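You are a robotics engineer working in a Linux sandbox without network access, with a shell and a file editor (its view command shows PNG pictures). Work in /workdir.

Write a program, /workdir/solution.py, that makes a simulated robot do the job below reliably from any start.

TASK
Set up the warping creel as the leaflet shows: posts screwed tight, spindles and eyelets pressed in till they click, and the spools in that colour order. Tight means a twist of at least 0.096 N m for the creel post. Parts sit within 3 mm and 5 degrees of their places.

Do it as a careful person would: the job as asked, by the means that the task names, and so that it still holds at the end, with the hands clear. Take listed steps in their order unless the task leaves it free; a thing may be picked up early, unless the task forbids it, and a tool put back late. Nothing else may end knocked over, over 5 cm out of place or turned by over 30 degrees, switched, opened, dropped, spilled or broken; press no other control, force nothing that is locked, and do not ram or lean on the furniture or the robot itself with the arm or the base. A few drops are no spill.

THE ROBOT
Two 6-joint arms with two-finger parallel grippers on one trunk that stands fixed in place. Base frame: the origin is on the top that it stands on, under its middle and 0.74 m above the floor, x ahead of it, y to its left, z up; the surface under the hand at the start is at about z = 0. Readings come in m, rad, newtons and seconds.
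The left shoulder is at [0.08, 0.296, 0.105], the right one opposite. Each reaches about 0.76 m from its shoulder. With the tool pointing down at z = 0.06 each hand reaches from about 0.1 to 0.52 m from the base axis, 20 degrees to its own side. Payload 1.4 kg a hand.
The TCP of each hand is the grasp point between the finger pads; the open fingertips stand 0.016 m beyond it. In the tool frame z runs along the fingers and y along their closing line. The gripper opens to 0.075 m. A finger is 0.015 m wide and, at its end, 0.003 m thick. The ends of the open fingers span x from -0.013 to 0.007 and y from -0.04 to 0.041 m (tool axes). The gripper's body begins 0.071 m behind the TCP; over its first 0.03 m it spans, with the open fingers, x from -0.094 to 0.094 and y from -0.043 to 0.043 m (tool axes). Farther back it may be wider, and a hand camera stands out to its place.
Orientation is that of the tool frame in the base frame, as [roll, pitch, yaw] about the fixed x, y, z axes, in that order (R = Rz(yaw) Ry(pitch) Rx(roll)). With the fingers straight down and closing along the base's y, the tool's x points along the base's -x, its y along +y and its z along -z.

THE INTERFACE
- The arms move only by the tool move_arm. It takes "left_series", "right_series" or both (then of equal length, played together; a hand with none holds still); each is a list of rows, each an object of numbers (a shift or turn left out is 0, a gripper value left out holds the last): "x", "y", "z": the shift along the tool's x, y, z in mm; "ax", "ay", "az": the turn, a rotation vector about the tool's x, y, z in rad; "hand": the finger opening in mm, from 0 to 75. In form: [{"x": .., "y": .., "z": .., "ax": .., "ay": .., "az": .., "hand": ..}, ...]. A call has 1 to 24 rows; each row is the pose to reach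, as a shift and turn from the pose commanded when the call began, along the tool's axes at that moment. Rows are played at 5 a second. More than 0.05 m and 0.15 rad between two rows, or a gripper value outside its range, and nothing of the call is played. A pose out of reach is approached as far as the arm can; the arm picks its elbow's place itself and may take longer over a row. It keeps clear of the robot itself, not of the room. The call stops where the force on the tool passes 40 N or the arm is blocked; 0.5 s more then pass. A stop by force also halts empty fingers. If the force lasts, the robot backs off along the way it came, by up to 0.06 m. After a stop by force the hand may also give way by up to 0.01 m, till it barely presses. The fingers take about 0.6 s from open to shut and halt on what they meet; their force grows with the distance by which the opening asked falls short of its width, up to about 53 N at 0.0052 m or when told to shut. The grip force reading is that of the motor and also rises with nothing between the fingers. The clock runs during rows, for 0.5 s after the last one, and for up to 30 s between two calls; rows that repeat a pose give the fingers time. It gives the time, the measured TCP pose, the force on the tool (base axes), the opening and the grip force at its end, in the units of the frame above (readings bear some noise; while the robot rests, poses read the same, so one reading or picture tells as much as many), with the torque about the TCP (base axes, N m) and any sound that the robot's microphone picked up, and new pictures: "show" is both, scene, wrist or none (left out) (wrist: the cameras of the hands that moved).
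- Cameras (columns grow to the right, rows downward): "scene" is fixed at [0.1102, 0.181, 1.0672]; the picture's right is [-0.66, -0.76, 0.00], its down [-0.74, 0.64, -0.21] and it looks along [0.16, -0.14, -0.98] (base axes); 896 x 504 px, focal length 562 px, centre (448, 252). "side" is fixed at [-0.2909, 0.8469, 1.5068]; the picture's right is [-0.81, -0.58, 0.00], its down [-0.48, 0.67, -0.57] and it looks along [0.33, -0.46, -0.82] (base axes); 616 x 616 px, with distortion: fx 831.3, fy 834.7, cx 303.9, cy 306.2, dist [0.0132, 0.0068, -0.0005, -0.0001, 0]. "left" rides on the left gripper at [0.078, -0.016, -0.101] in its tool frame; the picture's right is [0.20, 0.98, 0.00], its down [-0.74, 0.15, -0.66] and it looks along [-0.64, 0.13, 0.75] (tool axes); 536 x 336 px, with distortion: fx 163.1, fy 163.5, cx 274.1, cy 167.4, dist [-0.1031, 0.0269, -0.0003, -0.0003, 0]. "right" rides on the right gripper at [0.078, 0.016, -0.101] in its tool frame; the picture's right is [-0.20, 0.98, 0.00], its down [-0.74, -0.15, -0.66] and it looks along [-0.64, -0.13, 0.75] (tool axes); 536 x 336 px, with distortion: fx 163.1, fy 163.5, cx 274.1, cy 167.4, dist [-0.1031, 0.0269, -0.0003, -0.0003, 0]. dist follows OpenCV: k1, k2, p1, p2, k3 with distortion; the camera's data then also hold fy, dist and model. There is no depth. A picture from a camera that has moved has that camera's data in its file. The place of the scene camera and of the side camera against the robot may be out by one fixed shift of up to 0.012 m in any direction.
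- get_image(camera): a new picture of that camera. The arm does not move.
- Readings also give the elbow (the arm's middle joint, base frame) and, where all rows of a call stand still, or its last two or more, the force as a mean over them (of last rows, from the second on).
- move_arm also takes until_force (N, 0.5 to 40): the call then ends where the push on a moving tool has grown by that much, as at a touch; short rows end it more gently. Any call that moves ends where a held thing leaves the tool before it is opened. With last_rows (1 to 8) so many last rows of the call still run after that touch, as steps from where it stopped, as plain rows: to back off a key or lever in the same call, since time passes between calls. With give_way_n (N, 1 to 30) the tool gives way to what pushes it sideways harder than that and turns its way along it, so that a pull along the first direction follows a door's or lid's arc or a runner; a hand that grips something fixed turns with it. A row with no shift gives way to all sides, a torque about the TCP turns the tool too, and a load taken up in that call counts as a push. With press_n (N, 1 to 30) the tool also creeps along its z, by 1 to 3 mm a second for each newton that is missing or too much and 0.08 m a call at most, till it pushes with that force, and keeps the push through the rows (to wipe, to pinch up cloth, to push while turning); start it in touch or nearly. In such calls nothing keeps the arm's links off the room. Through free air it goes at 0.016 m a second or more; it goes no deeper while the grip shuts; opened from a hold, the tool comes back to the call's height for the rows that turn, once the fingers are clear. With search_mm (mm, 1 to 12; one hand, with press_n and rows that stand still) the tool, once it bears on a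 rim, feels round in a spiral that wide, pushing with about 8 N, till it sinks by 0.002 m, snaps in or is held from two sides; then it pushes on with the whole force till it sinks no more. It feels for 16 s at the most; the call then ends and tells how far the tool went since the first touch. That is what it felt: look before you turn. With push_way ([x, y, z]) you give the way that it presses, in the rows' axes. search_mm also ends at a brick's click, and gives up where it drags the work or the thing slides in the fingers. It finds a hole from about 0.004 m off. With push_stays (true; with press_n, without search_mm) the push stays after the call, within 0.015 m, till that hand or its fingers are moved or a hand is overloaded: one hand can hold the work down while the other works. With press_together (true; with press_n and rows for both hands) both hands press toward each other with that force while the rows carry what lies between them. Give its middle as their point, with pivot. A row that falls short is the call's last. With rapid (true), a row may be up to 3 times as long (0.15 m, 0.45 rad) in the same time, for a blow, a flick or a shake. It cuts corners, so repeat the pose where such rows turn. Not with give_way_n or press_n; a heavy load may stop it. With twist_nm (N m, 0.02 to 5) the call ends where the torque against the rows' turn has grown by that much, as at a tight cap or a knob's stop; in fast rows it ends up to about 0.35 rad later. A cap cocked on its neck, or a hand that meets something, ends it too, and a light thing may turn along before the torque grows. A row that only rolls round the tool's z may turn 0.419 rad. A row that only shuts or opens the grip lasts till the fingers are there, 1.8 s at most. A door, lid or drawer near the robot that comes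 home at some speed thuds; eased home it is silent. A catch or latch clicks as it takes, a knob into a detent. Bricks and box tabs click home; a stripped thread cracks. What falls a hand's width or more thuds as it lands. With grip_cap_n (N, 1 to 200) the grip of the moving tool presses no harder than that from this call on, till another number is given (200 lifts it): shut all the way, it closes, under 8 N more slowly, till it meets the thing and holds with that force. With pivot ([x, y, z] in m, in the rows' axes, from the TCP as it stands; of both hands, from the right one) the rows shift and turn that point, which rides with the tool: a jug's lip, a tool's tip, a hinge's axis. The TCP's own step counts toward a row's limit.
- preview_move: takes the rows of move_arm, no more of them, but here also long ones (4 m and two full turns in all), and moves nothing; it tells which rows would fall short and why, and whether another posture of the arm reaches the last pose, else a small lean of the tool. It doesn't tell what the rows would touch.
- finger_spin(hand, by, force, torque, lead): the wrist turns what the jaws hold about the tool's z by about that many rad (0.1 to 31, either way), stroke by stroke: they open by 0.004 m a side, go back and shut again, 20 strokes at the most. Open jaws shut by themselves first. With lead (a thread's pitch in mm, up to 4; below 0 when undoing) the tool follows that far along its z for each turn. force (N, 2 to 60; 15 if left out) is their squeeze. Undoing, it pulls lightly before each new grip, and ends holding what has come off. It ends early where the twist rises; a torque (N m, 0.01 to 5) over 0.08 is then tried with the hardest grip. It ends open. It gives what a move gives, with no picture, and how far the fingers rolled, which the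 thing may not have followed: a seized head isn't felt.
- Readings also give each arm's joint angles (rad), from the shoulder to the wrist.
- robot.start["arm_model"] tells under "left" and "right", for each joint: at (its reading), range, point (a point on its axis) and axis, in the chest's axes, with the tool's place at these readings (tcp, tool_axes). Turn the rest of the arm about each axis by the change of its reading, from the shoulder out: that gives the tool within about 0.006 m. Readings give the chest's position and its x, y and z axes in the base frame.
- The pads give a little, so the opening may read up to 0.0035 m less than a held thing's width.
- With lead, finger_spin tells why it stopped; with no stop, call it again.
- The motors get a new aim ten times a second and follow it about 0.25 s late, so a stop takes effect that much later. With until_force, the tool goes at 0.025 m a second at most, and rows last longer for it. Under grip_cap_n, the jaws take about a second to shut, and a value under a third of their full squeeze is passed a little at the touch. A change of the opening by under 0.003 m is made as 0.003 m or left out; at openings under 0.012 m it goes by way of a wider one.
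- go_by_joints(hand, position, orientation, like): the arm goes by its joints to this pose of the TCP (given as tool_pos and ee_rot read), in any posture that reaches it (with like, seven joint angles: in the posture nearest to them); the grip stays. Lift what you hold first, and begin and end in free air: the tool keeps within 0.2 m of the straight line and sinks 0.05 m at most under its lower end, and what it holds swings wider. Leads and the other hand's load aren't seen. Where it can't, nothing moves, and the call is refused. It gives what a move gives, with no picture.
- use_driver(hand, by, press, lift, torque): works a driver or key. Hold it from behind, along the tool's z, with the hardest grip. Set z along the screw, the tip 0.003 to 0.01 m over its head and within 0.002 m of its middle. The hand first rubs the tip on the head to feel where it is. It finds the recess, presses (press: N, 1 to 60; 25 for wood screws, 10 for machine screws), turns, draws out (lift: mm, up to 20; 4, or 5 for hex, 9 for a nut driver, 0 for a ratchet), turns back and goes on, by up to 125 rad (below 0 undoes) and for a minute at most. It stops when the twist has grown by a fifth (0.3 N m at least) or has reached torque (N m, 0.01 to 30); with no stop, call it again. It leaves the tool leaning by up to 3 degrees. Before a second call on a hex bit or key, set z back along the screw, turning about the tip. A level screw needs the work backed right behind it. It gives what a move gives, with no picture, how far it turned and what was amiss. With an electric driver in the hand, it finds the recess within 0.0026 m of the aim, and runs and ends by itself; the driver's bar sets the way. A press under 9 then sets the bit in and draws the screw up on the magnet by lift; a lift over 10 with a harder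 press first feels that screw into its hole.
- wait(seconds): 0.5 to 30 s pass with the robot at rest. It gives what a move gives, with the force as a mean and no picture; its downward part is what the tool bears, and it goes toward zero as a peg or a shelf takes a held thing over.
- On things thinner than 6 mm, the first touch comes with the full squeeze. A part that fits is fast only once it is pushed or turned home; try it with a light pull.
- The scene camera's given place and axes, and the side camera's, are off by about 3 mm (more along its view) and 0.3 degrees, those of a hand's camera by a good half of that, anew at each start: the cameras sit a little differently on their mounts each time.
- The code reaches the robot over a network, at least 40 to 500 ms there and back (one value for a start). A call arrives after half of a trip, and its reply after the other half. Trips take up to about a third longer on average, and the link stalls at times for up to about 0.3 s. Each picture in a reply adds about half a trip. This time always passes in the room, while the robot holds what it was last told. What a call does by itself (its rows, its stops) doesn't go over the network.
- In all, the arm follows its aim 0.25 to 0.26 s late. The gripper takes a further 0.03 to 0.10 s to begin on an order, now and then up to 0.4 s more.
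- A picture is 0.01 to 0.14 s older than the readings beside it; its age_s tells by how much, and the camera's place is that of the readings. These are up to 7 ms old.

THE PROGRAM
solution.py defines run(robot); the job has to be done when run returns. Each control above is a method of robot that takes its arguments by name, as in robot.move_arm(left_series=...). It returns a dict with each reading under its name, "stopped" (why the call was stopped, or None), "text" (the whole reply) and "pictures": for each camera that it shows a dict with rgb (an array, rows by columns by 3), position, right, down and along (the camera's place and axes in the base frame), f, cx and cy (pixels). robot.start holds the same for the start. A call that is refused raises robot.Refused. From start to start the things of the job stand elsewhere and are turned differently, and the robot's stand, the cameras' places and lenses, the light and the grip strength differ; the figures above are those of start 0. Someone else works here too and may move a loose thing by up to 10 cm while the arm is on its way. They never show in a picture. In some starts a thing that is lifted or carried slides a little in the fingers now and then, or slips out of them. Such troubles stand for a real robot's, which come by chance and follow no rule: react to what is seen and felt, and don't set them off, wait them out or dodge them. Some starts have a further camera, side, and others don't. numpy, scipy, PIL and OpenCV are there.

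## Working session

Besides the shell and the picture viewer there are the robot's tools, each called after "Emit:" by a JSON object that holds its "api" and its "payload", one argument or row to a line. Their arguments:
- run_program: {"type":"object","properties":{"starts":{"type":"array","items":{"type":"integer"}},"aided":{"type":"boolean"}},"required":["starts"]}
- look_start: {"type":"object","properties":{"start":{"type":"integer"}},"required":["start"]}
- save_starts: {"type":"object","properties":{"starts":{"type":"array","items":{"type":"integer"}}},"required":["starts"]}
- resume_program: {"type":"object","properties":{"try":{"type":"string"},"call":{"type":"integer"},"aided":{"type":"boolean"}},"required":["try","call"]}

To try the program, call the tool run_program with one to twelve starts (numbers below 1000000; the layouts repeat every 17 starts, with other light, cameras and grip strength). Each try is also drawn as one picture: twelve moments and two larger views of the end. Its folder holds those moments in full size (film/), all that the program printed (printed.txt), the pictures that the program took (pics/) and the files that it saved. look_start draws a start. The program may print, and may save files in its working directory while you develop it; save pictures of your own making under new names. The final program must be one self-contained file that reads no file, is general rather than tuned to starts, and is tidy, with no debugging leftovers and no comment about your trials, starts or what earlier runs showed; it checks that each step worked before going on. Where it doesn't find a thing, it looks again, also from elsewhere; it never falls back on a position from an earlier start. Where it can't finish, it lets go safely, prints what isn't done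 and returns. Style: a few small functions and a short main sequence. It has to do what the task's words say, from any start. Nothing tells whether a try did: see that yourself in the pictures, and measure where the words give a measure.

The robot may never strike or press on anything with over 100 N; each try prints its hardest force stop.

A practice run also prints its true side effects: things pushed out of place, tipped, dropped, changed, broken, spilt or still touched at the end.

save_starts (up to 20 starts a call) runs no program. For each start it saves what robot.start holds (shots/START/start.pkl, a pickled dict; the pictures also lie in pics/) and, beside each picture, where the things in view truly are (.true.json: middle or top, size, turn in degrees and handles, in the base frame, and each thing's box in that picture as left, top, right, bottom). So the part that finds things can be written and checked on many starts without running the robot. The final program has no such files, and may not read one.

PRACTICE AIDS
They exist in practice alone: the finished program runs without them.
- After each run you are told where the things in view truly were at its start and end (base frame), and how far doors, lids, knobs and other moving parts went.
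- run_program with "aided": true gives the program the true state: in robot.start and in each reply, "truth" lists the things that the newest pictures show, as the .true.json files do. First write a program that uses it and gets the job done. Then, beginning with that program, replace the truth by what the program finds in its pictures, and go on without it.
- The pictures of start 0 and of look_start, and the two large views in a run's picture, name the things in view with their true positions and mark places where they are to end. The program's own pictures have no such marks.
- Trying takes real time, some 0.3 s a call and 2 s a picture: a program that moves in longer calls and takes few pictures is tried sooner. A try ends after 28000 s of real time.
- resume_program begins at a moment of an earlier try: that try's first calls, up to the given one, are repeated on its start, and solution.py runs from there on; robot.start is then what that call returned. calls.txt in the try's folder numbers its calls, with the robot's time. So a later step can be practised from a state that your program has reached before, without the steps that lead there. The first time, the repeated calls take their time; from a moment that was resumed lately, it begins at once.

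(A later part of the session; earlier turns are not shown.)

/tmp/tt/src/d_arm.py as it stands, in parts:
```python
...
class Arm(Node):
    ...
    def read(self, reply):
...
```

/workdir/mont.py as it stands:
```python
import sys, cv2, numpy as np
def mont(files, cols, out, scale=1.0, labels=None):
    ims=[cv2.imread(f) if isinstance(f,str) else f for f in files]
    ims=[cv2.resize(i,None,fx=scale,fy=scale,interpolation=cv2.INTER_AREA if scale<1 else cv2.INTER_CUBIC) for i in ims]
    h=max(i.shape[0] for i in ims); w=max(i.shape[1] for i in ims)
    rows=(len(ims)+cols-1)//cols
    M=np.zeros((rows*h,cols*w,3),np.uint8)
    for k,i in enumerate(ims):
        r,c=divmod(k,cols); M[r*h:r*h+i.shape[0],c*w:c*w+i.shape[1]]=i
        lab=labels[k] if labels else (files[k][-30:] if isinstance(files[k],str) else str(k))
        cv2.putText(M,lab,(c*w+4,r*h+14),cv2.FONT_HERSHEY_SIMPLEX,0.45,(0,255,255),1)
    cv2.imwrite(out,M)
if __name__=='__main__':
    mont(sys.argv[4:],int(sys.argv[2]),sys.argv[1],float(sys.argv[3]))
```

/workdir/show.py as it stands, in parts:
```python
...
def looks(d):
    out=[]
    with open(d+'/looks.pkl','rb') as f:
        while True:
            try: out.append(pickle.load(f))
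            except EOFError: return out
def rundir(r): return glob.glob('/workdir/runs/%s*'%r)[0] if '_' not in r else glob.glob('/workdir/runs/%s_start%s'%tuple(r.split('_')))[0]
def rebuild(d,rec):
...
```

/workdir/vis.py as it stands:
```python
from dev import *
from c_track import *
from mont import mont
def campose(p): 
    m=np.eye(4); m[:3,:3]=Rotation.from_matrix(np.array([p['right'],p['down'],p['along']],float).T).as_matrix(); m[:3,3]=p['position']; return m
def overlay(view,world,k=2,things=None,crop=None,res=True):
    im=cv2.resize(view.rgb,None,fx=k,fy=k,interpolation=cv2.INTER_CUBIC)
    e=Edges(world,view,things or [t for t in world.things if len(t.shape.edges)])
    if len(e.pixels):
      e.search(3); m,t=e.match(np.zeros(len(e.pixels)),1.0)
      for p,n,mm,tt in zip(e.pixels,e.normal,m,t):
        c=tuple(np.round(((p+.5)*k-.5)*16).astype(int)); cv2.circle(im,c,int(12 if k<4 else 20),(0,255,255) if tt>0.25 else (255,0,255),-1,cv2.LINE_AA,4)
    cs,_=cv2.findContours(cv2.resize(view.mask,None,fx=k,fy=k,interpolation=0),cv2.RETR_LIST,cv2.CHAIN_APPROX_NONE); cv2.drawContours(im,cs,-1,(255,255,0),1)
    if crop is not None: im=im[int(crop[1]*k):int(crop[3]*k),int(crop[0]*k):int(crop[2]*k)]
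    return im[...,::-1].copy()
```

Emit:
{"api": "run_program", "payload": {
  "starts": [34,39,40,45],
  "aided": true
}}

```text
start 34: the program ran to its end; ended at 797 s after 338 calls; force stops 0; side effects: none; picture: runs/017_start34/film.png
truly, at the start (base frame, m): warp spool middle [0.43, -0.31, 0.044], turned 59.0 degrees; warp spool middle [0.343, -0.199, 0.044], turned 158.0 degrees; warp spool middle [0.435, -0.202, 0.044], turned -52.0 degrees; warp spool middle [0.293, -0.294, 0.044], turned -45.0 degrees; guide rail middle [0.357, 0.426, 0.018], turned 0.0 degrees; creel spindle middle [0.152, 0.308, 0.011], turned 86.0 degrees; creel spindle middle [0.508, 0.374, 0.019], turned -67.0 degrees; creel spindle middle [0.198, 0.225, 0.011], turned -96.0 degrees; creel spindle middle [0.148, 0.362, 0.011], turned 86.0 degrees; creel post middle [0.402, 0.29, 0.104], turned -90.0 degrees; creel post middle [0.402, 0.36, 0.104], turned -90.0 degrees; guide eyelet middle [0.217, -0.13, 0.01], turned 179.0 degrees; guide eyelet middle [0.306, -0.354, 0.018], turned 89.0 degrees; guide eyelet middle [0.229, -0.366, 0.022], turned 147.0 degrees; guide eyelet middle [0.153, -0.209, 0.009], turned 77.0 degrees; spool board middle [0.337, -0.26, 0.013], turned -90.0 degrees
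truly, at the end (base frame, m): warp spool middle [0.43, -0.31, 0.044], turned 59.0 degrees; warp spool middle [0.283, -0.224, 0.044], turned 158.0 degrees; warp spool middle [0.435, -0.202, 0.044], turned -52.0 degrees; warp spool middle [0.293, -0.294, 0.044], turned -45.0 degrees; guide rail middle [0.357, 0.426, 0.018], turned 0.0 degrees; creel spindle middle [0.152, 0.308, 0.011], turned 86.0 degrees; creel spindle middle [0.339, 0.149, 0.072], turned -148.0 degrees; creel spindle middle [0.198, 0.225, 0.011], turned -96.0 degrees; creel spindle middle [0.148, 0.362, 0.011], turned 86.0 degrees; creel post middle [0.34, 0.192, 0.109], turned -82.0 degrees; creel post middle [0.332, -0.092, 0.109], turned 130.0 degrees; guide eyelet middle [0.217, -0.13, 0.01], turned 179.0 degrees; guide eyelet middle [0.306, -0.354, 0.018], turned 89.0 degrees; guide eyelet middle [0.216, -0.46, 0.01], turned 85.0 degrees; guide eyelet middle [0.153, -0.209, 0.009], turned 77.0 degrees; spindle board middle [0.357, 0.36, 0.014], turned -90.0 degrees

 238  591       0.33 j6 0.30 Tz 0.34
 239  594       0.44 j6 0.42 Tz 0.30
 241  599       0.12 j6 -0.11 Tz -0.12
 242  602       0.11 j6 -0.07 Tz -0.10
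 243  602    stroke 4.60 torque 0.27 [-0.1 -0.3 -1.7  0.4  0.2  0. ]
 246  609       0.35 j6 0.31 Tz 0.36
 247  612       0.51 j6 0.47 Tz 0.37
 249  617       0.09 j6 -0.08 Tz -0.03
 250  620       0.14 j6 -0.09 Tz -0.05
 251  620    stroke 5.09 torque 0.32 [-0.1 -0.3 -2.1  0.4  0.2  0. ]
 252  623 TIGHT? 2
 252  623 CHECKPOINT 1 cpu 62
 258  637    locate spindle [245.8 224.   14.3] [-1.   0.  -0.1] 52 0.71
 258  637    lost white -27.62973918695382
 259  637    locate white [ 295.3 -223.6    8. ] [0. 0. 1.] 14 0.57
 265  649    locate white [ 294.3 -223.     8. ] [0. 0. 1.] 30 0.58
 265  649   spindle [208.4 225.6  11.1] left merit 14.5 [   7.7    0.    44.1   -0.  -125.    -0. ] 
 269  661    !! ["left hand out of reach, approached as far as the arm can: row 2 (row 2: the arm would meet the robot's body; short by 0.006 m and 0.0 rad)"]
 269  661 SNAG the hand stopped short of the spindle
 274  672    locate spindle [198.6 308.5  18.8] [-1.  -0.  -0.1] 50 0.70
 274  672   spindle [161.1 308.2  12.4] left merit 9.6 [ 11.8   0.   33.9   0.  -70.    0. ] rest
 278  684    !! ["left hand out of reach, approached as far as the arm can: row 4 (row 4: the arm would meet the robot's body; short by 0.007 m and 0.0 rad)"]
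 278  684 SNAG the hand stopped short of the spindle
 284  696    locate spindle [478.5 374.9  22.2] [ 1.  0. -0.] 42 0.63
 284  696   spindle [515.4 376.   19.3] left merit 11.2 [-7.4  0.  30.7  0.  80.   0. ] rest
 288  709    gripped 11.0 [ 0.6 -2.3  1.8 -0.2  0.   0.3]
 301  729    locate spindle [363.6 507.6  14.4] [-0.6  0.8 -0.1] 56 0.82
 301  729   spindle [341.9 537.6  10.4] left merit 14.7 [-11.7   0.   37.1   0.  115.    0. ] 
 305  738    gripped 11.0 [-0.9  0.9  0.4 -0.1 -0.5  0.1]
 313  756    hover 0 0 [-3.4 -1.2 18.7] in hand [  30.8    0.2   25.7    0.2 -113.8    0.3]
 315  758    near [-1.8 -1.3 16.9]
 318  760    peck [ 0.7  0.9 10.9] seen [ 0.4  0.9 11.2] [-1.6 -1.2  2.1]
 319  762    down [[0.9 0.5 0.9]] [-2.1 -0.5  5.5]
 323  766    seated [ 0.3  0.2  1.3 -0.5  0.4 -0. ] 2
 332  786    press left lean 12 [ 0.   7.1  5.8  0.1  1.  -0.5]
 333  787     push 8 [ 2.5 -1.4 12.7] [-0.2  0.   0.2 -0.  -0.1 -0. ]
 334  788     push 14 [ 1.2  0.9 16. ] [-0.3  0.1  0.1  0.1 -0.1 -0.1]
 335  790    !! ['heard: snap']
 337  792 CHECKPOINT 2 cpu 84
 337  792 ALL DONE
 338  797 end cpu 84

start 39: the program ran to its end; ended at 933 s after 390 calls; force stops 0; side effects: none; picture: runs/017_start39/film.png
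truly, at the start (base frame, m): warp spool middle [0.389, -0.055, 0.044], turned 18.0 degrees; warp spool middle [0.454, 0.14, 0.036], turned -70.0 degrees; warp spool middle [0.442, 0.043, 0.044], turned 124.0 degrees; warp spool middle [0.299, -0.077, 0.044], turned 76.0 degrees; guide rail middle [0.357, 0.676, 0.018], turned 0.0 degrees; creel spindle middle [0.185, 0.636, 0.017], turned 113.0 degrees; creel spindle middle [0.458, 0.589, 0.019], turned -37.0 degrees; creel spindle middle [0.28, 0.732, 0.017], turned 123.0 degrees; creel spindle middle [0.234, 0.483, 0.011], turned -59.0 degrees; creel post middle [0.402, 0.54, 0.104], turned -90.0 degrees; creel post middle [0.402, 0.61, 0.104], turned -90.0 degrees; guide eyelet middle [0.229, 0.11, 0.01], turned -166.0 degrees; guide eyelet middle [0.272, 0.117, 0.01], turned 159.0 degrees; guide eyelet middle [0.289, 0.037, 0.018], turned 79.0 degrees; guide eyelet middle [0.328, -0.012, 0.018], turned 76.0 degrees; creel base middle [0.337, 0.3, 0.017], turned -90.0 degrees
truly, at the end (base frame, m): warp spool middle [0.389, -0.055, 0.044], turned 18.0 degrees; warp spool middle [0.454, 0.14, 0.036], turned -70.0 degrees; warp spool middle [0.442, 0.043, 0.044], turned 124.0 degrees; warp spool middle [0.299, -0.077, 0.044], turned 76.0 degrees; guide rail middle [0.357, 0.676, 0.018], turned 0.0 degrees; creel spindle middle [0.185, 0.636, 0.017], turned 113.0 degrees; creel spindle middle [0.458, 0.589, 0.019], turned -37.0 degrees; creel spindle middle [0.28, 0.732, 0.017], turned 123.0 degrees; creel spindle middle [0.33, 0.396, 0.072], turned -129.0 degrees; creel post middle [0.332, 0.439, 0.109], turned -109.0 degrees; creel post middle [0.321, 0.155, 0.109], turned -157.0 degrees; guide eyelet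 middle [0.229, 0.11, 0.01], turned -166.0 degrees; guide eyelet middle [0.272, 0.117, 0.01], turned 159.0 degrees; guide eyelet middle [0.289, 0.037, 0.018], turned 79.0 degrees; guide eyelet middle [0.328, -0.012, 0.018], turned 76.0 degrees; creel base middle [0.326, 0.297, 0.017], turned -92.0 degrees
1  674    stroke 1.34 torque 0.12 [ 0.  -0.2 -2.9 -0.2  0.   0. ]
 284  682       0.35 j6 0.33 Tz 0.26
 285  686       0.55 j6 0.34 Tz 0.34
 287  692       0.08 j6 -0.04 Tz -0.06
 288  696       0.34 j6 -0.09 Tz -0.06
 289  696    stroke 2.00 torque 0.24 [ 0.  -0.2 -2.5 -0.2  0.   0. ]
 292  704       0.37 j6 0.35 Tz 0.32
 293  708       0.55 j6 0.35 Tz 0.36
 295  714       0.10 j6 -0.09 Tz -0.04
 296  718       0.37 j6 -0.12 Tz -0.03
 297  718    stroke 2.67 torque 0.22 [ 0.  -0.2 -1.6 -0.2  0.   0. ]
 300  726       0.36 j6 0.35 Tz 0.26
 301  730       0.43 j6 0.34 Tz 0.36
 303  736       0.13 j6 -0.13 Tz -0.08
 304  740       0.26 j6 -0.09 Tz -0.10
 305  740    stroke 3.34 torque 0.20 [ 0.  -0.2 -1.  -0.2  0.   0. ]
 308  748       0.40 j6 0.38 Tz 0.31
 309  753       0.63 j6 0.42 Tz 0.30
 311  758       0.12 j6 -0.11 Tz -0.07
 312  762       0.34 j6 -0.10 Tz -0.09
 313  762    stroke 4.01 torque 0.29 [ 0.  -0.2 -0.5 -0.2  0.   0. ]
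 316  771       0.33 j6 0.31 Tz 0.28
 317  775       0.59 j6 0.37 Tz 0.33
 319  781       0.10 j6 -0.09 Tz -0.08
 320  785       0.22 j6 -0.09 Tz -0.05
 321  785    stroke 4.68 torque 0.30 [ 0.1 -0.2 -0.7 -0.2  0.   0. ]
 324  793       0.42 j6 0.38 Tz 0.29
 325  797       0.52 j6 0.32 Tz 0.28
 327  803       0.08 j6 -0.05 Tz -0.08
 328  807       0.44 j6 -0.11 Tz -0.03
 329  807    stroke 5.34 torque 0.21 [ 0.1 -0.2 -0.5 -0.2  0.   0. ]
 330  810 TIGHT? 2
 330  810 CHECKPOINT 1 cpu 72
 336  828    locate spindle [200.2 475.6  14.3] [ 1.   0.1 -0.1] 54 0.74
 336  828   spindle [237.3 480.7  11.1] left merit 9.3 [-9.8  0.  13.2  0.  70.   0. ] rest
 341  844    gripped 11.0 [ 1.5 -2.   0.8  0.1  0.2 -0.2]
 354  865    locate spindle [145.  470.3  14.3] [-1.   0.2 -0.1] 54 0.80
 354  865   spindle [108.9 478.1  11.4] left merit 15.0 [ -8.5   0.   35.7   0.  115.    0. ] 
 358  874    gripped 11.0 [ 0.8  1.3  1.9 -0.1  0.5 -0.6]
 366  895    hover 0 0 [-4.2 -0.1 22.4] in hand [  27.8   -0.2   20.1    0.2 -114.4    0.2]
 368  896    near [-3.7  0.4 17. ]
 371  898    peck [-0.6  0.3  9.3] seen [0.1 0.5 9.3] [-0.9 -0.5  2.4]
 372  900    down [[0.5 0.4 1.8]] [-2.  -1.4  6.3]
 376  904    seated [ 0.   0.1  0.9 -0.3 -0.  -0. ] 2
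 384  923    press left lean 14 [ 0.   5.9  5.9  0.9 -2.   0.8]
 385  924     push 8 [ 0.9 -0.5  8.2] [ 0.   0.   0.2  0.1 -0.1  0. ]
 386  925     push 14 [ 1.2  0.1 14.4] [ 0.1  0.1  0.3  0.1 -0.2  0.3]
 387  926    !! ['heard: snap']
 389  929 CHECKPOINT 2 cpu 87
 389  929 ALL DONE
 390  933 end cpu 87

start 40: the program ran to its end; ended at 693 s after 295 calls; force stops 0; side effects: none; picture: runs/017_start40/film.png
truly, at the start (base frame, m): warp spool middle [0.401, 0.001, 0.044], turned -87.0 degrees; warp spool middle [0.464, 0.229, 0.036], turned 173.0 degrees; warp spool middle [0.313, 0.113, 0.044], turned -124.0 degrees; warp spool middle [0.324, 0.015, 0.044], turned -70.0 degrees; guide rail middle [0.357, 0.726, 0.018], turned 0.0 degrees; creel spindle middle [0.209, 0.531, 0.011], turned -105.0 degrees; creel spindle middle [0.466, 0.611, 0.019], turned 132.0 degrees; creel spindle middle [0.436, 0.54, 0.017], turned -59.0 degrees; creel spindle middle [0.179, 0.662, 0.016], turned 150.0 degrees; creel post middle [0.402, 0.59, 0.104], turned -90.0 degrees; creel post middle [0.402, 0.66, 0.104], turned -90.0 degrees; guide eyelet middle [0.208, 0.147, 0.022], turned 148.0 degrees; guide eyelet middle [0.326, -0.043, 0.018], turned -42.0 degrees; guide eyelet middle [0.221, -0.031, 0.025], turned -57.0 degrees; guide eyelet middle [0.254, 0.035, 0.018], turned 154.0 degrees; creel base middle [0.337, 0.35, 0.017], turned -90.0 degrees
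truly, at the end (base frame, m): warp spool middle [0.401, 0.001, 0.044], turned -87.0 degrees; warp spool middle [0.464, 0.229, 0.036], turned 173.0 degrees; warp spool middle [0.313, 0.113, 0.044], turned -124.0 degrees; warp spool middle [0.324, 0.015, 0.044], turned -70.0 degrees; guide rail middle [0.357, 0.726, 0.018], turned 0.0 degrees; creel spindle middle [0.337, 0.448, 0.072], turned -67.0 degrees; creel spindle middle [0.466, 0.611, 0.019], turned 132.0 degrees; creel spindle middle [0.436, 0.54, 0.017], turned -59.0 degrees; creel spindle middle [0.179, 0.662, 0.016], turned 150.0 degrees; creel post middle [0.338, 0.491, 0.109], turned -98.0 degrees; creel post middle [0.332, 0.207, 0.109], turned 167.0 degrees; guide eyelet middle [0.208, 0.147, 0.022], turned 148.0 degrees; guide eyelet middle [0.326, -0.043, 0.018], turned -42.0 degrees; guide eyelet middle [0.221, -0.031, 0.025], turned -57.0 degrees; guide eyelet middle [0.254, 0.035, 0.018], turned 154.0 degrees; creel base middle [0.335, 0.349, 0.017], turned -91.0 degrees
  0.1 -2.3 -0.3 -0.3  0. ]
 206  532       0.36 j6 0.40 Tz 0.32
 207  536       0.54 j6 0.31 Tz 0.25
 209  542       0.11 j6 -0.03 Tz -0.08
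 210  546       0.34 j6 -0.12 Tz -0.06
 211  546    stroke 4.68 torque 0.22 [-0.3  0.1 -2.3 -0.3 -0.3  0. ]
 214  554       0.39 j6 0.39 Tz 0.27
 215  558       0.41 j6 0.31 Tz 0.31
 217  564       0.10 j6 -0.02 Tz -0.05
 218  568       0.15 j6 -0.02 Tz -0.10
 219  568    stroke 5.34 torque 0.27 [-0.3  0.1 -2.4 -0.3 -0.3  0. ]
 220  571 TIGHT? 2
 220  571 CHECKPOINT 1 cpu 62
 225  581    locate spindle [185.5 538.7  14.4] [ 1.  -0.2 -0.1] 57 0.80
 225  581    locate spindle [490.3 651.5  28.7] [ 0.2 -1.  -0.2] 18 0.35
 225  581   spindle [221.9 530.8  11.1] left merit 10.1 [ 11.7   0.   22.    0.  -85.    0. ] rest
 229  592    gripped 10.9 [ 1.  -3.  -0.2  0.7  0.3  0.4]
 242  612    locate spindle [147.1 510.7  15.1] [-1.  -0.  -0.1] 55 0.76
 242  612    locate spindle [382.9 551.5  26.3] [-1.   0.1 -0.1] 15 0.34
 242  612   spindle [109.7 510.1  10.8] left merit 14.8 [ -8.4   0.   21.4   0.  120.    0. ] 
 246  623    gripped 10.9 [-0.5  1.3  1.3 -0.2  0.4 -0.7]
 254  644    hover 0 0 [ 0.6 -2.2 22.3] in hand [  14.8   -0.3   17.1    0.1 -119.5    0.1]
 256  645    unfitted look right
 256  645    near [-1.1 -2.7 17.6]
 259  647    unfitted look right
 259  647    peck [ 0.9 -0.9 13.7] seen [ 1.1 -0.7 13.7] [-2.9 -2.7  5.4]
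 262  648    unfitted look right
 262  648    hover 0 1 [-1.6 -1.2 25.6] in hand [  14.7   -0.4   16.7    0.1 -119.2    0.1]
 264  650    unfitted look right
 264  650    near [-2.4  2.1 17.7]
 267  652    unfitted look right
 267  652    peck [ 1.2  1.6 15.9] seen [ 0.6  1.5 15.2] [-2.6 -0.6  6.2]
 270  654    unfitted look right
 270  654    hover 0 2 [-2.8 -0.4 24.4] in hand [  14.8   -0.3   15.9    0.2 -118.1    0.1]
 272  655    unfitted look right
 272  655    near [-2.7 -0.1 17.3]
 275  657    unfitted look right
 275  657    peck [-0.2 -0.5 10.6] seen [-0.1 -0.2  9.2] [0.5 0.3 2.6]
 276  659    down [[0.2 0.3 0.8]] [-3.4 -1.7  5.8]
 280  662    unfitted look right
 280  662    seated [ 0.   0.   1.3 -0.1 -0.  -0. ] 2
 288  683    press left lean 11 [ 0.   6.4  5.5 -0.   0.5  0. ]
 289  684     push 8 [-2.5 -1.3  5.2] [ 0.1  0.2 -0.   0.2  0.1  0. ]
 290  685     push 14 [-2.  -0.4 12.1] [ 0.   0.2  0.2  0.   0.1 -0. ]
 291  686     push 19 [-1.9  0.1 16.4] [-0.   0.3  0.3  0.   0.1 -0. ]
 292  687    !! ['heard: snap']
 294  690 CHECKPOINT 2 cpu 74
 294  690 ALL DONE
 295  693 end cpu 74

start 45: the program ran to its end; ended at 453 s after 185 calls; force stops 0; side effects: none; picture: runs/017_start45/film.png
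truly, at the start (base frame, m): warp spool middle [0.392, -0.24, 0.044], turned -73.0 degrees; warp spool middle [0.354, -0.119, 0.044], turned -149.0 degrees; warp spool middle [0.469, 0.013, 0.036], turned 168.0 degrees; warp spool middle [0.442, -0.146, 0.044], turned 20.0 degrees; guide rail middle [0.357, 0.526, 0.018], turned 0.0 degrees; creel spindle middle [0.221, 0.345, 0.017], turned -36.0 degrees; creel spindle middle [0.199, 0.425, 0.021], turned -79.0 degrees; creel spindle middle [0.461, 0.332, 0.016], turned -4.0 degrees; creel spindle middle [0.382, 0.586, 0.016], turned 78.0 degrees; creel post middle [0.402, 0.39, 0.104], turned -90.0 degrees; creel post middle [0.402, 0.46, 0.104], turned -90.0 degrees; guide eyelet middle [0.28, -0.123, 0.017], turned 144.0 degrees; guide eyelet middle [0.295, -0.028, 0.009], turned 92.0 degrees; guide eyelet middle [0.271, -0.187, 0.018], turned 92.0 degrees; guide eyelet middle [0.239, -0.034, 0.01], turned 178.0 degrees; towel middle [0.461, -0.412, 0.02], its own corners [[0.515, -0.498, 0.001], [0.51, -0.4, 0.001], [0.422, -0.345, 0.001], [0.394, -0.416, 0.001]], 17% lying open
truly, at the end (base frame, m): warp spool middle [0.392, -0.24, 0.044], turned -73.0 degrees; warp spool middle [0.354, -0.119, 0.044], turned -149.0 degrees; warp spool middle [0.469, 0.013, 0.036], turned 168.0 degrees; warp spool middle [0.442, -0.146, 0.044], turned 20.0 degrees; guide rail middle [0.357, 0.526, 0.018], turned 0.0 degrees; creel spindle middle [0.221, 0.345, 0.017], turned -40.0 degrees; creel spindle middle [0.206, 0.426, 0.02], turned -5.0 degrees; creel spindle middle [0.461, 0.332, 0.016], turned -36.0 degrees; creel spindle middle [0.382, 0.586, 0.016], turned 79.0 degrees; creel post middle [0.338, 0.292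, 0.109], turned -100.0 degrees; creel post middle [0.339, 0.1, 0.043], turned 180.0 degrees; guide eyelet middle [0.28, -0.123, 0.017], turned 144.0 degrees; guide eyelet middle [0.295, -0.028, 0.009], turned 92.0 degrees; guide eyelet middle [0.271, -0.187, 0.018], turned 92.0 degrees; guide eyelet middle [0.239, -0.034, 0.01], turned 178.0 degrees; spindle board middle [0.357, 0.46, 0.014], turned -90.0 degrees
 j6 0.35 Tz 0.42
 111  328       0.52 j6 0.32 Tz 0.37
 113  335       0.11 j6 -0.08 Tz -0.13
 114  339       0.29 j6 -0.06 Tz -0.05
 115  339    stroke 5.34 torque 0.25 [ 0.1  0.1 -3.5 -0.1  0.1  0. ]
 116  342 TIGHT? 2
 116  342 CHECKPOINT 0 cpu 47
 120  348   post [410.5 462.4 104. ] left merit 16.9 [ -4.5   0.  125.    0.  165.    0. ] 
 125  361    gripped 18.7 [ 1.1  0.4  2.3 -0.3  0.4  0.1]
 132  376    hover 0 0 [-1.5 -1.2 18. ] in hand [  26.4   -0.2  120.6    0.  -165.1   -0. ]
 134  379    near [-2.2  2.1  8.8]
 137  381    peck [-3.   2.6  8.6] seen [-3.2  2.2  8. ] [ 4.7 -4.8  7.5]
 140  384    hover 0 1 [ 0.1 -0.2 19. ] in hand [  28.3   -0.4  121.5    0.  -164.3   -0. ]
 142  386    near [ 0.2 -0.2 10. ]
 145  388    unfitted look right
 145  388    peck [-0.3  1.1  2.2] seen [-0.9  4.   2.1] [ 4.  -4.2  3.2]
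 148  391    unfitted look right
 148  391    hover 0 2 [ 1.  -1.1 15.5] in hand [  31.3   -0.2  121.8    0.  -162.1   -0. ]
 150  393    unfitted look right
 150  393    near [ 0.4 -0.3 10.8]
 153  395    unfitted look right
 153  395    peck [-0.2  0.7  6.2] seen [-0.5  2.1  6. ] [ 5.1 -5.2  6.2]
 154  398    down [[-0.7  1.7  5.7]] [ 4.5 -5.3  6.6]
 158  402    unfitted look right
 158  402    seated [-0.   0.   0.6 -0.1 -0.2 -0. ] -4.6164715793673246
 162  415 SNAG the post is not within reach
 166  420 SNAG the post is not within reach
 170  426 SNAG the post is not within reach
 174  431 SNAG the post is not within reach
 178  437 SNAG the post is not within reach
 182  443 SNAG the post is not within reach
Traceback (most recent call last):
  File "/workdir/devrun.py", line 51, in job
    if not seat.done and i not in skip: mount(shop,seat); save(i,shop,seats)
                                        ~~~~~^^^^^^^^^^^
  File "/workdir/runs/017_start45/src/h_skill.py", line 252, in mount
    raise complaint
  File "/workdir/runs/017_start45/src/h_skill.py", line 245, in mount
    FASTENING[seat.kind](shop, seat)
    ~~~~~~~~~~~~~~~~~~~~^^^^^^^^^^^^
  File "/workdir/runs/017_start45/src/h_skill.py", line 162, in screw
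    need(post.trust > LOST and arm.move(arm.tool(stroke(arm, post, hold)[0]), 7 * MM), 'the post is not within reach')
    ~~~~^^^^^^^^^^^^^^^^^^^^^^^^^^^^^^^^^^^^^^^^^^^^^^^^^^^^^^^^^^^^^^^^^^^^^^^^^^^^^^^^^^^^^^^^^^^^^^^^^^^^^^^^^^^^^^
  File "/workdir/runs/017_start45/src/g_look.py", line 19, in need
    raise Snag(complaint)
g_look.Snag: the post is not within reach
 182  443 CHECKPOINT x cpu 58
 185  453 end cpu 58
```

```bash
cd /workdir && grep -v ' j6 ' runs/017_start45/printed.txt | head -48 | cut -c1-170; for s in 34 39 40; do echo == $s; grep -E 'hover|near|peck|down|unfit|stroke|SNAG|lost' runs/017_start$s/printed.txt | head -34 | cut -c1-100; done
```

```text
   5    9    locate base [345.7 152.    0. ] [0. 0. 1.] 72 0.78
   5    9    locate spindle board [366.5 461.9   0. ] [0. 0. 1.] 70 0.75
   5    9    locate spool board [ 347.4 -159.8    0. ] [0. 0. 1.] 67 0.74
  18   46    front 4.1152824581655745 5.033650906925151
  18   46    locate leaflet [563.3 176.6   0. ] [ 0.5 -0.   0.9] 182 0.61
  18   46    locate rail [366.9 527.    8. ] [0. 0. 1.] 96 0.53
  18   46    locate post [410.6 390.7  28. ] [0. 0. 1.] 75 0.54
  18   46    locate post [411.4 461.9  28. ] [0. 0. 1.] 51 0.44
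  18   46    locate blue [ 398.6 -238.3    8. ] [0. 0. 1.] 54 0.57
  18   46    locate red [475.7  15.1   0. ] [0. 0. 1.] 50 0.46
  18   46    locate yellow [ 448.5 -143.6    8. ] [0. 0. 1.] 54 0.64
  18   46    locate white [ 361.5 -116.7    8. ] [0. 0. 1.] 63 0.61
  18   46    locate spindle [202.2 465.9  26.5] [ 0.1 -1.  -0.1] 51 0.50
  18   46    locate spindle [260.8 326.9  13.9] [-0.8  0.5  0.1] 42 0.55
  18   46    locate spindle [428.9 569.2  26.5] [-0.9  0.4 -0.1] 39 0.49
  18   46    locate spindle [435.1 309.9  21.8] [ 0.9  0.5 -0. ] 30 0.35
  18   46    leaflet (np.float64(1.8353448240890131), ('blue', 'white', 'red', 'yellow')) 1.310408234962944
  18   46 CHECKPOINT s cpu 36
  23   88   post [410.9 392.1 103.8] left merit 16.9 [ -4.    0.  125.4   0.  170.    0. ] 
  28  101    gripped 18.7 [ 0.9 -0.2  3.2  0.2  0.5 -0.3]
  35  114    hover 0 0 [-1.8  1.8 18.9] in hand [  16.     0.4  121.3    0.  -170.5    0.3]
  37  118    near [-1.6  0.5 12.3]
  40  120    peck [-0.4  0.1  3.3] seen [-0.3  0.5  2.5] [ 3.3 -0.6  2.1]
  41  123    down [[0.8 0.3 1.4]] [4.2 0.5 2.2]
  45  127    seated [ 0.1  0.1  0.7 -0.1  0.3 -0. ] 2
  59  170    stroke 0.67 torque 0.03 [ 0.1  0.1  0.8 -0.1  0.1  0. ]
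  67  194    stroke 1.34 torque -0.03 [ 0.1  0.1  0.3 -0.1  0.1  0. ]
  75  218    stroke 2.00 torque 0.01 [ 0.1  0.1 -0.6 -0.1  0.1  0. ]
  83  243    stroke 2.67 torque 0.03 [ 0.1  0.1 -0.6 -0.1  0.1  0. ]
  91  267    stroke 3.34 torque 0.00 [ 0.1  0.1 -1.8 -0.1  0.1  0. ]
  99  291    stroke 4.01 torque 0.18 [ 0.1  0.1 -2.5 -0.1  0.1  0. ]
 107  315    stroke 4.68 torque 0.14 [ 0.1  0.1 -3.1 -0.1  0.1  0. ]
 115  339    stroke 5.34 torque 0.25 [ 0.1  0.1 -3.5 -0.1  0.1  0. ]
 116  342 TIGHT? 2
 116  342 CHECKPOINT 0 cpu 47
 120  348   post [410.5 462.4 104. ] left merit 16.9 [ -4.5   0.  125.    0.  165.    0. ] 
 125  361    gripped 18.7 [ 1.1  0.4  2.3 -0.3  0.4  0.1]
 132  376    hover 0 0 [-1.5 -1.2 18. ] in hand [  26.4   -0.2  120.6    0.  -165.1   -0. ]
 134  379    near [-2.2  2.1  8.8]
 137  381    peck [-3.   2.6  8.6] seen [-3.2  2.2  8. ] [ 4.7 -4.8  7.5]
 140  384    hover 0 1 [ 0.1 -0.2 19. ] in hand [  28.3   -0.4  121.5    0.  -164.3   -0. ]
 142  386    near [ 0.2 -0.2 10. ]
 145  388    unfitted look right
 145  388    peck [-0.3  1.1  2.2] seen [-0.9  4.   2.1] [ 4.  -4.2  3.2]
 148  391    unfitted look right
 148  391    hover 0 2 [ 1.  -1.1 15.5] in hand [  31.3   -0.2  121.8    0.  -162.1   -0. ]
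 150  393    unfitted look right
 150  393    near [ 0.4 -0.3 10.8]
== 34
  37  128    hover 0 0 [-3.8  2.5 15.8] in hand [  26.5    0.9  120.1    0.  -164.5    0.5]
  39  131    near [ 0.2  0.8 10.6]
  42  133    peck [ 0.2 -0.   3.7] seen [-1.6  0.6  3.1] [ 3.7 -0.6  2.6]
  43  135    down [[2.5 0.7 0.9]] [ 5.9 -1.   2.1]
  61  179    stroke 0.67 torque 0.02 [ 0.4  0.2  2.3 -0.1  0.2 -0. ]
  69  203    stroke 1.34 torque -0.13 [ 0.4  0.2  1.9 -0.1  0.2 -0. ]
  77  225    stroke 2.00 torque -0.09 [ 0.4  0.2  1.4 -0.1  0.2 -0. ]
  85  249    stroke 2.67 torque -0.02 [ 0.4  0.2  0.8 -0.1  0.2 -0. ]
  93  272    stroke 3.34 torque 0.05 [ 0.4  0.2  0.2 -0.1  0.2 -0. ]
 101  294    stroke 4.01 torque 0.10 [ 0.4  0.2 -0.3 -0.1  0.2 -0. ]
 109  317    stroke 4.68 torque 0.13 [ 0.4  0.2 -0.6 -0.1  0.1 -0. ]
 117  340    stroke 5.34 torque 0.26 [ 0.5  0.2 -0.6 -0.1  0.1 -0. ]
 125  363    stroke 6.01 torque 0.24 [ 0.5  0.2 -0.7 -0.1  0.1 -0. ]
 140  392    hover 0 0 [-2.2  6.5 19.8] in hand [  48.9    0.4  112.9   -0.  -153.4    0.1]
 142  395    near [-3.2  0.6 10.3]
 145  396    peck [-3.6  0.9  7.5] seen [-4.3  1.6  7.4] [ 3.8 -4.5  5.6]
 148  399    hover 0 1 [ 0.1  0.4 18.4] in hand [  49.6    0.5  112.1   -0.  -152.4    0.1]
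 150  401    near [1.1 1.  9.9]
 153  402    peck [0.4 0.6 2.1] seen [-0.4  1.   1.5] [ 4.1 -4.7  3.4]
 154  404    down [[ 1.1 -2.   1.5]] [ 4.4 -6.6  4.5]
 171  439    stroke 0.43 torque 0.03 [ 0.2 -0.3  1.1  0.4  0.1  0. ]
 179  457    stroke 0.88 torque 0.02 [ 0.1 -0.3  0.7  0.4  0.2  0. ]
 187  475    stroke 1.35 torque 0.03 [ 0.1 -0.3  0.4  0.4  0.2  0. ]
 195  493    stroke 1.81 torque 0.04 [ 0.1 -0.3  0.6  0.4  0.2  0. ]
 203  511    stroke 2.26 torque 0.02 [ 0.  -0.3  0.1  0.4  0.2  0. ]
 211  529    stroke 2.73 torque 0.01 [ 0.  -0.3 -0.5  0.4  0.2  0. ]
 219  547    stroke 3.20 torque 0.02 [-0.  -0.3 -0.8  0.4  0.2  0. ]
 227  565    stroke 3.67 torque 0.02 [-0.  -0.3 -1.2  0.4  0.2  0. ]
 235  584    stroke 4.13 torque 0.20 [-0.1 -0.3 -1.4  0.4  0.2  0. ]
 243  602    stroke 4.60 torque 0.27 [-0.1 -0.3 -1.7  0.4  0.2  0. ]
 251  620    stroke 5.09 torque 0.32 [-0.1 -0.3 -2.1  0.4  0.2  0. ]
 258  637    lost white -27.62973918695382
 269  661 SNAG the hand stopped short of the spindle
 278  684 SNAG the hand stopped short of the spindle
== 39
  38  126    hover 0 0 [-6.8 -2.  15.8] in hand [  25.5   -0.6  119.6   -0.1 -165.4   -0.5]
  40  129    near [-3.1 -1.8 11.4]
  43  131    peck [-4.7 -2.5  6.6] seen [-4.3 -2.7  7.6] [3.8 1.9 5.1]
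  46  133    hover 0 1 [ 1.3 -0.7 18.5] in hand [  25.2   -0.9  119.3   -0.1 -165.4   -0.6]
  48  135    near [-0.7  0.4 11.4]
  51  137    peck [ 1.1 -0.4  4.5] seen [-0.8  0.1  3.1] [2.4 0.3 0.4]
  52  139    down [[ 0.3 -0.1  1. ]] [4.7 2.5 2.7]
  70  183    stroke 0.65 torque 0.05 [ 0.1  0.1  1.  -0.2  0.  -0. ]
  78  205    stroke 1.30 torque 0.02 [ 0.1  0.1  0.4 -0.2  0.  -0. ]
  86  226    stroke 1.95 torque 0.12 [ 0.1  0.1 -0.2 -0.1  0.  -0. ]
  94  248    stroke 2.60 torque -0.07 [ 0.1  0.1 -0.7 -0.1  0.1 -0. ]
 102  270    stroke 3.25 torque 0.06 [ 0.1  0.1 -1.3 -0.1  0.1 -0. ]
 110  292    stroke 3.90 torque -0.01 [ 0.1  0.1 -2.  -0.1  0.  -0. ]
 118  314    stroke 4.55 torque 0.33 [ 0.1  0.1 -2.5 -0.1  0.1 -0. ]
 126  336    stroke 5.20 torque 0.30 [ 0.1  0.1 -2.8 -0.1  0.1 -0. ]
 134  358    stroke 5.85 torque 0.36 [ 0.1  0.1 -2.8 -0.1  0.1 -0. ]
 151  394    hover 0 0 [-4.1  0.4 17.4] in hand [  33.9   -1.   116.6   -0.1 -160.7   -0.6]
 153  395    near [-5.5  1.2 12.3]
 156  397    peck [-6.3  3.1  8.7] seen [-6.4  2.4  8.9] [ 2.1 -1.9  5.9]
 159  399    hover 0 1 [ 1.4 -1.7 19.1] in hand [  34.1   -1.   116.7   -0.1 -160.6   -0.7]
 161  401    near [-0.2 -0.8 11.4]
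 164  403    peck [-1.2  0.1  3.5] seen [-3.2  0.2  2.7] [ 0.9 -2.1  2.3]
 167  405    hover 0 2 [ 7.7 -1.7 19. ] in hand [  32.4   -1.8  117.    -0.1 -161.9   -1.1]
 169  407    near [ 3.1 -2.1 14. ]
 172  409    unfitted look right
 172  409    peck [-2.1  0.   3.8] seen [-3.5 -0.   3.3] [ 1.2 -1.1  2.2]
 175  411    hover 0 3 [ 8.8 -2.5 19.7] in hand [  31.1   -2.2  118.1   -0.2 -162.3   -1.4]
 177  413    near [ 0.2 -0.  11.6]
 180  415    unfitted look right
 180  415    peck [-2.2 -1.   3. ] seen [-2.5 -0.4  2.1] [ 4.  -2.9  3.6]
 181  416    down [[-0.9 -1.9  1.6]] [ 5. -1.  3.]
 185  420    unfitted look right
 198  459    stroke 0.67 torque 0.04 [-0.  -0.2  1.9 -0.2  0.   0. ]
 206  481    stroke 1.34 torque 0.01 [-0.  -0.2  0.5 -0.2  0.   0. ]
== 40
  36  118    hover 0 0 [-2.3 -1.4 16.6] in hand [  35.3   -0.2  113.6   -0.  -160.2   -0.2]
  38  121    near [-1.4 -1.1 11.4]
  41  122    peck [-1.3 -1.2  2.6] seen [-1.2 -0.5  1.7] [2.2 2.4 0.7]
  42  124    down [[-0.8 -0.3  1.5]] [4.1 2.4 2.8]
  60  169    stroke 0.67 torque 0.13 [-0.2 -0.1  1.2 -0.1  0.1 -0. ]
  68  192    stroke 1.34 torque -0.02 [-0.2 -0.1  0.6 -0.1  0.1 -0. ]
  76  214    stroke 2.00 torque 0.08 [-0.2 -0.1 -0.3 -0.1  0.1 -0. ]
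  84  237    stroke 2.67 torque 0.06 [-0.2 -0.1 -1.  -0.1  0.1 -0. ]
  92  260    stroke 3.34 torque 0.17 [-0.1 -0.1 -1.6 -0.1  0.  -0. ]
 100  282    stroke 4.01 torque 0.19 [-0.1 -0.1 -2.3 -0.1  0.  -0. ]
 108  304    stroke 4.68 torque 0.36 [-0.1 -0.1 -2.5 -0.1  0.  -0. ]
 116  327    stroke 5.34 torque 0.29 [-0.1 -0.  -3.1 -0.1  0.  -0. ]
 132  358    hover 0 0 [-1.2 -3.3 18.5] in hand [  44.1   -0.6  108.8   -0.  -156.2   -0.3]
 134  360    near [-2.1 -2.1 11.3]
 137  362    peck [-2.7 -0.2  9.8] seen [-2.5 -1.8 10.4] [ 1.7 -1.2  5.8]
 140  364    hover 0 1 [-1.3  1.  17.9] in hand [  44.7   -0.7  108.2   -0.  -156.1   -0.3]
 142  366    near [-0.9  1.8 11.7]
 145  368    peck [-0.1  0.3  5.6] seen [-1.  -0.   4.4] [ 1.3 -1.3  2.6]
 146  369    down [[-2.2 -0.1  3.5]] [ 1.3 -0.1  3.4]
 163  412    stroke 0.67 torque 0.05 [-0.2  0.1  1.9 -0.3 -0.4  0. ]
 171  434    stroke 1.34 torque 0.10 [-0.3  0.1  0.9 -0.3 -0.4  0. ]
 179  457    stroke 2.00 torque -0.05 [-0.3  0.1  0.  -0.3 -0.4  0. ]
 187  479    stroke 2.67 torque 0.00 [-0.3  0.1 -0.9 -0.3 -0.3  0. ]
 195  502    stroke 3.34 torque 0.02 [-0.3  0.1 -1.5 -0.3 -0.3  0. ]
 203  524    stroke 4.01 torque 0.01 [-0.3  0.1 -2.3 -0.3 -0.3  0. ]
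 211  546    stroke 4.68 torque 0.22 [-0.3  0.1 -2.3 -0.3 -0.3  0. ]
 219  568    stroke 5.34 torque 0.27 [-0.3  0.1 -2.4 -0.3 -0.3  0. ]
 254  644    hover 0 0 [ 0.6 -2.2 22.3] in hand [  14.8   -0.3   17.1    0.1 -119.5    0.1]
 256  645    unfitted look right
 256  645    near [-1.1 -2.7 17.6]
 259  647    unfitted look right
 259  647    peck [ 0.9 -0.9 13.7] seen [ 1.1 -0.7 13.7] [-2.9 -2.7  5.4]
 262  648    unfitted look right
 262  648    hover 0 1 [-1.6 -1.2 25.6] in hand [  14.7   -0.4   16.7    0.1 -119.2    0.1]
```

```bash
cd /workdir && python3 show.py 017_45 131-137 145 -k 1.3
```

```text
Traceback (most recent call last):
  File "/workdir/show.py", line 27, in <module>
    w,v=rebuild(d,r); k=float(opt.get('-k',1.5 if r['name']!='scene' else .9)); crop=None
        ~~~~~~~^^^^^
  File "/workdir/show.py", line 14, in rebuild
    w=World(); f=glob.glob(d+'/pics/%03d_%s.png'%(rec['n'],rec['name']))[0]
                 ~~~~~~~~~~~~~~~~~~~~~~~~~~~~~~~~~~~~~~~~~~~~~~~~~~~~~~~^^^
IndexError: list index out of range
```

```bash
cd /workdir && ls runs/017_start45 runs/017_start45/pics | tr '\n' ' ' | cut -c1-2500; sed -n '128,138p' runs/017_start45/calls.txt; cat runs/017_start45/pics/$(ls runs/017_start45/pics | grep json | head -8 | tail -1) | cut -c1-600
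```

```text
runs/017_start45: calls.txt ck0.pkl cks.pkl ckx.pkl film film.png looks.pkl pics printed.txt solution.py src  runs/017_start45/pics: 000_left.json 000_left.png 000_right.json 000_right.png 000_scene.json 000_scene.png 000_side.json 000_side.png 006_scene.json 006_scene.png 009_right.json 009_right.png 012_right.json 012_right.png 016_right.json 016_right.png 021_left.json 021_left.png 024_left.json 024_left.png 028_left.json 028_left.png 031_left.json 031_left.png 035_left.json 035_left.png 040_left.json 040_left.png 045_left.json 045_left.png 046_right.json 046_right.png 049_right.json 049_right.png 051_left.json 051_left.png 052_right.json 052_right.png 056_left.json 056_left.png 058_right.json 058_right.png 065_left.json 065_left.png 077_left.json 077_left.png 087_left.json 087_left.png 097_left.json 097_left.png 107_left.json 107_left.png 116_left.json 116_left.png 126_left.json 126_left.png 135_left.json 135_left.png 144_left.json 144_left.png 148_left.json 148_left.png 150_left.json 150_left.png 153_left.json 153_left.png 158_left.json 158_left.png 162_left.json 162_left.png 163_right.json 163_right.png 165_right.json 165_right.png 168_left.json 168_left.png 169_right.json 169_right.png 171_left.json 171_left.png 172_right.json 172_right.png 174_right.json 174_right.png 176_left.json 176_left.png 177_right.json 177_right.png 179_left.json 179_left.png 180_right.json 180_right.png 182_right.json 182_right.png 184_left.json 184_left.png 185_right.json 185_right.png 188_left.json 188_left.png 191_right.json 191_right.png 195_left.json 195_left.png 199_left.json 199_left.png 204_left.json 204_left.png 208_left.json 208_left.png 212_left.json 212_left.png 216_left.json 216_left.png 
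128 369.1 s move_arm
129 375.0 s move_arm
130 376.4 s move_arm
131 376.6 s get_image
132 377.1 s get_image
133 378.9 s move_arm
134 379.2 s get_image
135 381.0 s move_arm
136 381.2 s get_image
137 381.8 s get_image
138 383.5 s move_arm
{"position": [0.2723, -0.3382, 0.386], "right": [-0.8506, -0.0839, -0.519], "down": [-0.4215, 0.6989, 0.5779], "along": [0.3142, 0.7103, -0.6298], "f": 163.1, "cx": 274.1, "cy": 167.4, "fy": 163.5, "dist": [-0.1031, 0.0269, -0.0003, -0.0003, 0], "model": "radial", "age_s": 0.038}
```

```bash
cd /workdir && python3 - <<'EOF'
p='show.py'; s=open(p).read()
s=s.replace("            except EOFError: return out\n","""            except EOFError: break
    fs=sorted((f for f in glob.glob(d+'/pics/*.png') if not f.split('/')[-1].startswith('000')),key=lambda f:int(f.split('/')[-1].split('_')[0]))
    real=[r for r in out if r['n']>0]
    for r,f in zip(real[::-1],fs[::-1]): r['file']=f
    for r in out: r.setdefault('file',d+'/pics/000_scene.png')
    return out
""").replace("f=glob.glob(d+'/pics/%03d_%s.png'%(rec['n'],rec['name']))[0]","f=rec['file']")
open(p,'w').write(s)
EOF
python3 show.py 017_45 131-137 145 -k 1.3
```

```text
131 left True bas:43/60 spo:60/90 pos:16/40 red:19/32 yel:5/7 whi:3/6
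132 right True bas:29/104 spi:17/36 spo:23/34 lab:7/11 rai:3/15 pos:5/12 pos:16/32 blu:4/6 red:7/15 yel:6/16 whi:12/32 spi:2/14 spi:8/21 spi:2/8 spi:4/8
134 right True bas:29/100 spi:17/36 spo:22/34 lab:7/11 rai:3/15 pos:5/12 pos:17/30 blu:3/6 red:7/15 yel:6/16 whi:11/32 spi:3/14 spi:8/21 spi:2/8 spi:4/8
136 left True bas:35/53 spo:60/91 pos:15/38 red:20/32 yel:5/5 whi:3/5
137 right True bas:28/100 spi:16/36 spo:20/34 lab:7/11 rai:3/15 pos:4/12 pos:18/30 blu:1/6 red:7/15 yel:5/16 whi:11/32 spi:2/14 spi:8/21 spi:2/8 spi:4/8
145 right False bas:21/100 spi:13/36 spo:12/33 lab:3/11 rai:4/15 pos:4/12 pos:14/29 blu:0/6 red:7/15 yel:4/16 whi:10/32 spi:2/14 spi:7/21 spi:3/8 spi:3/8
```

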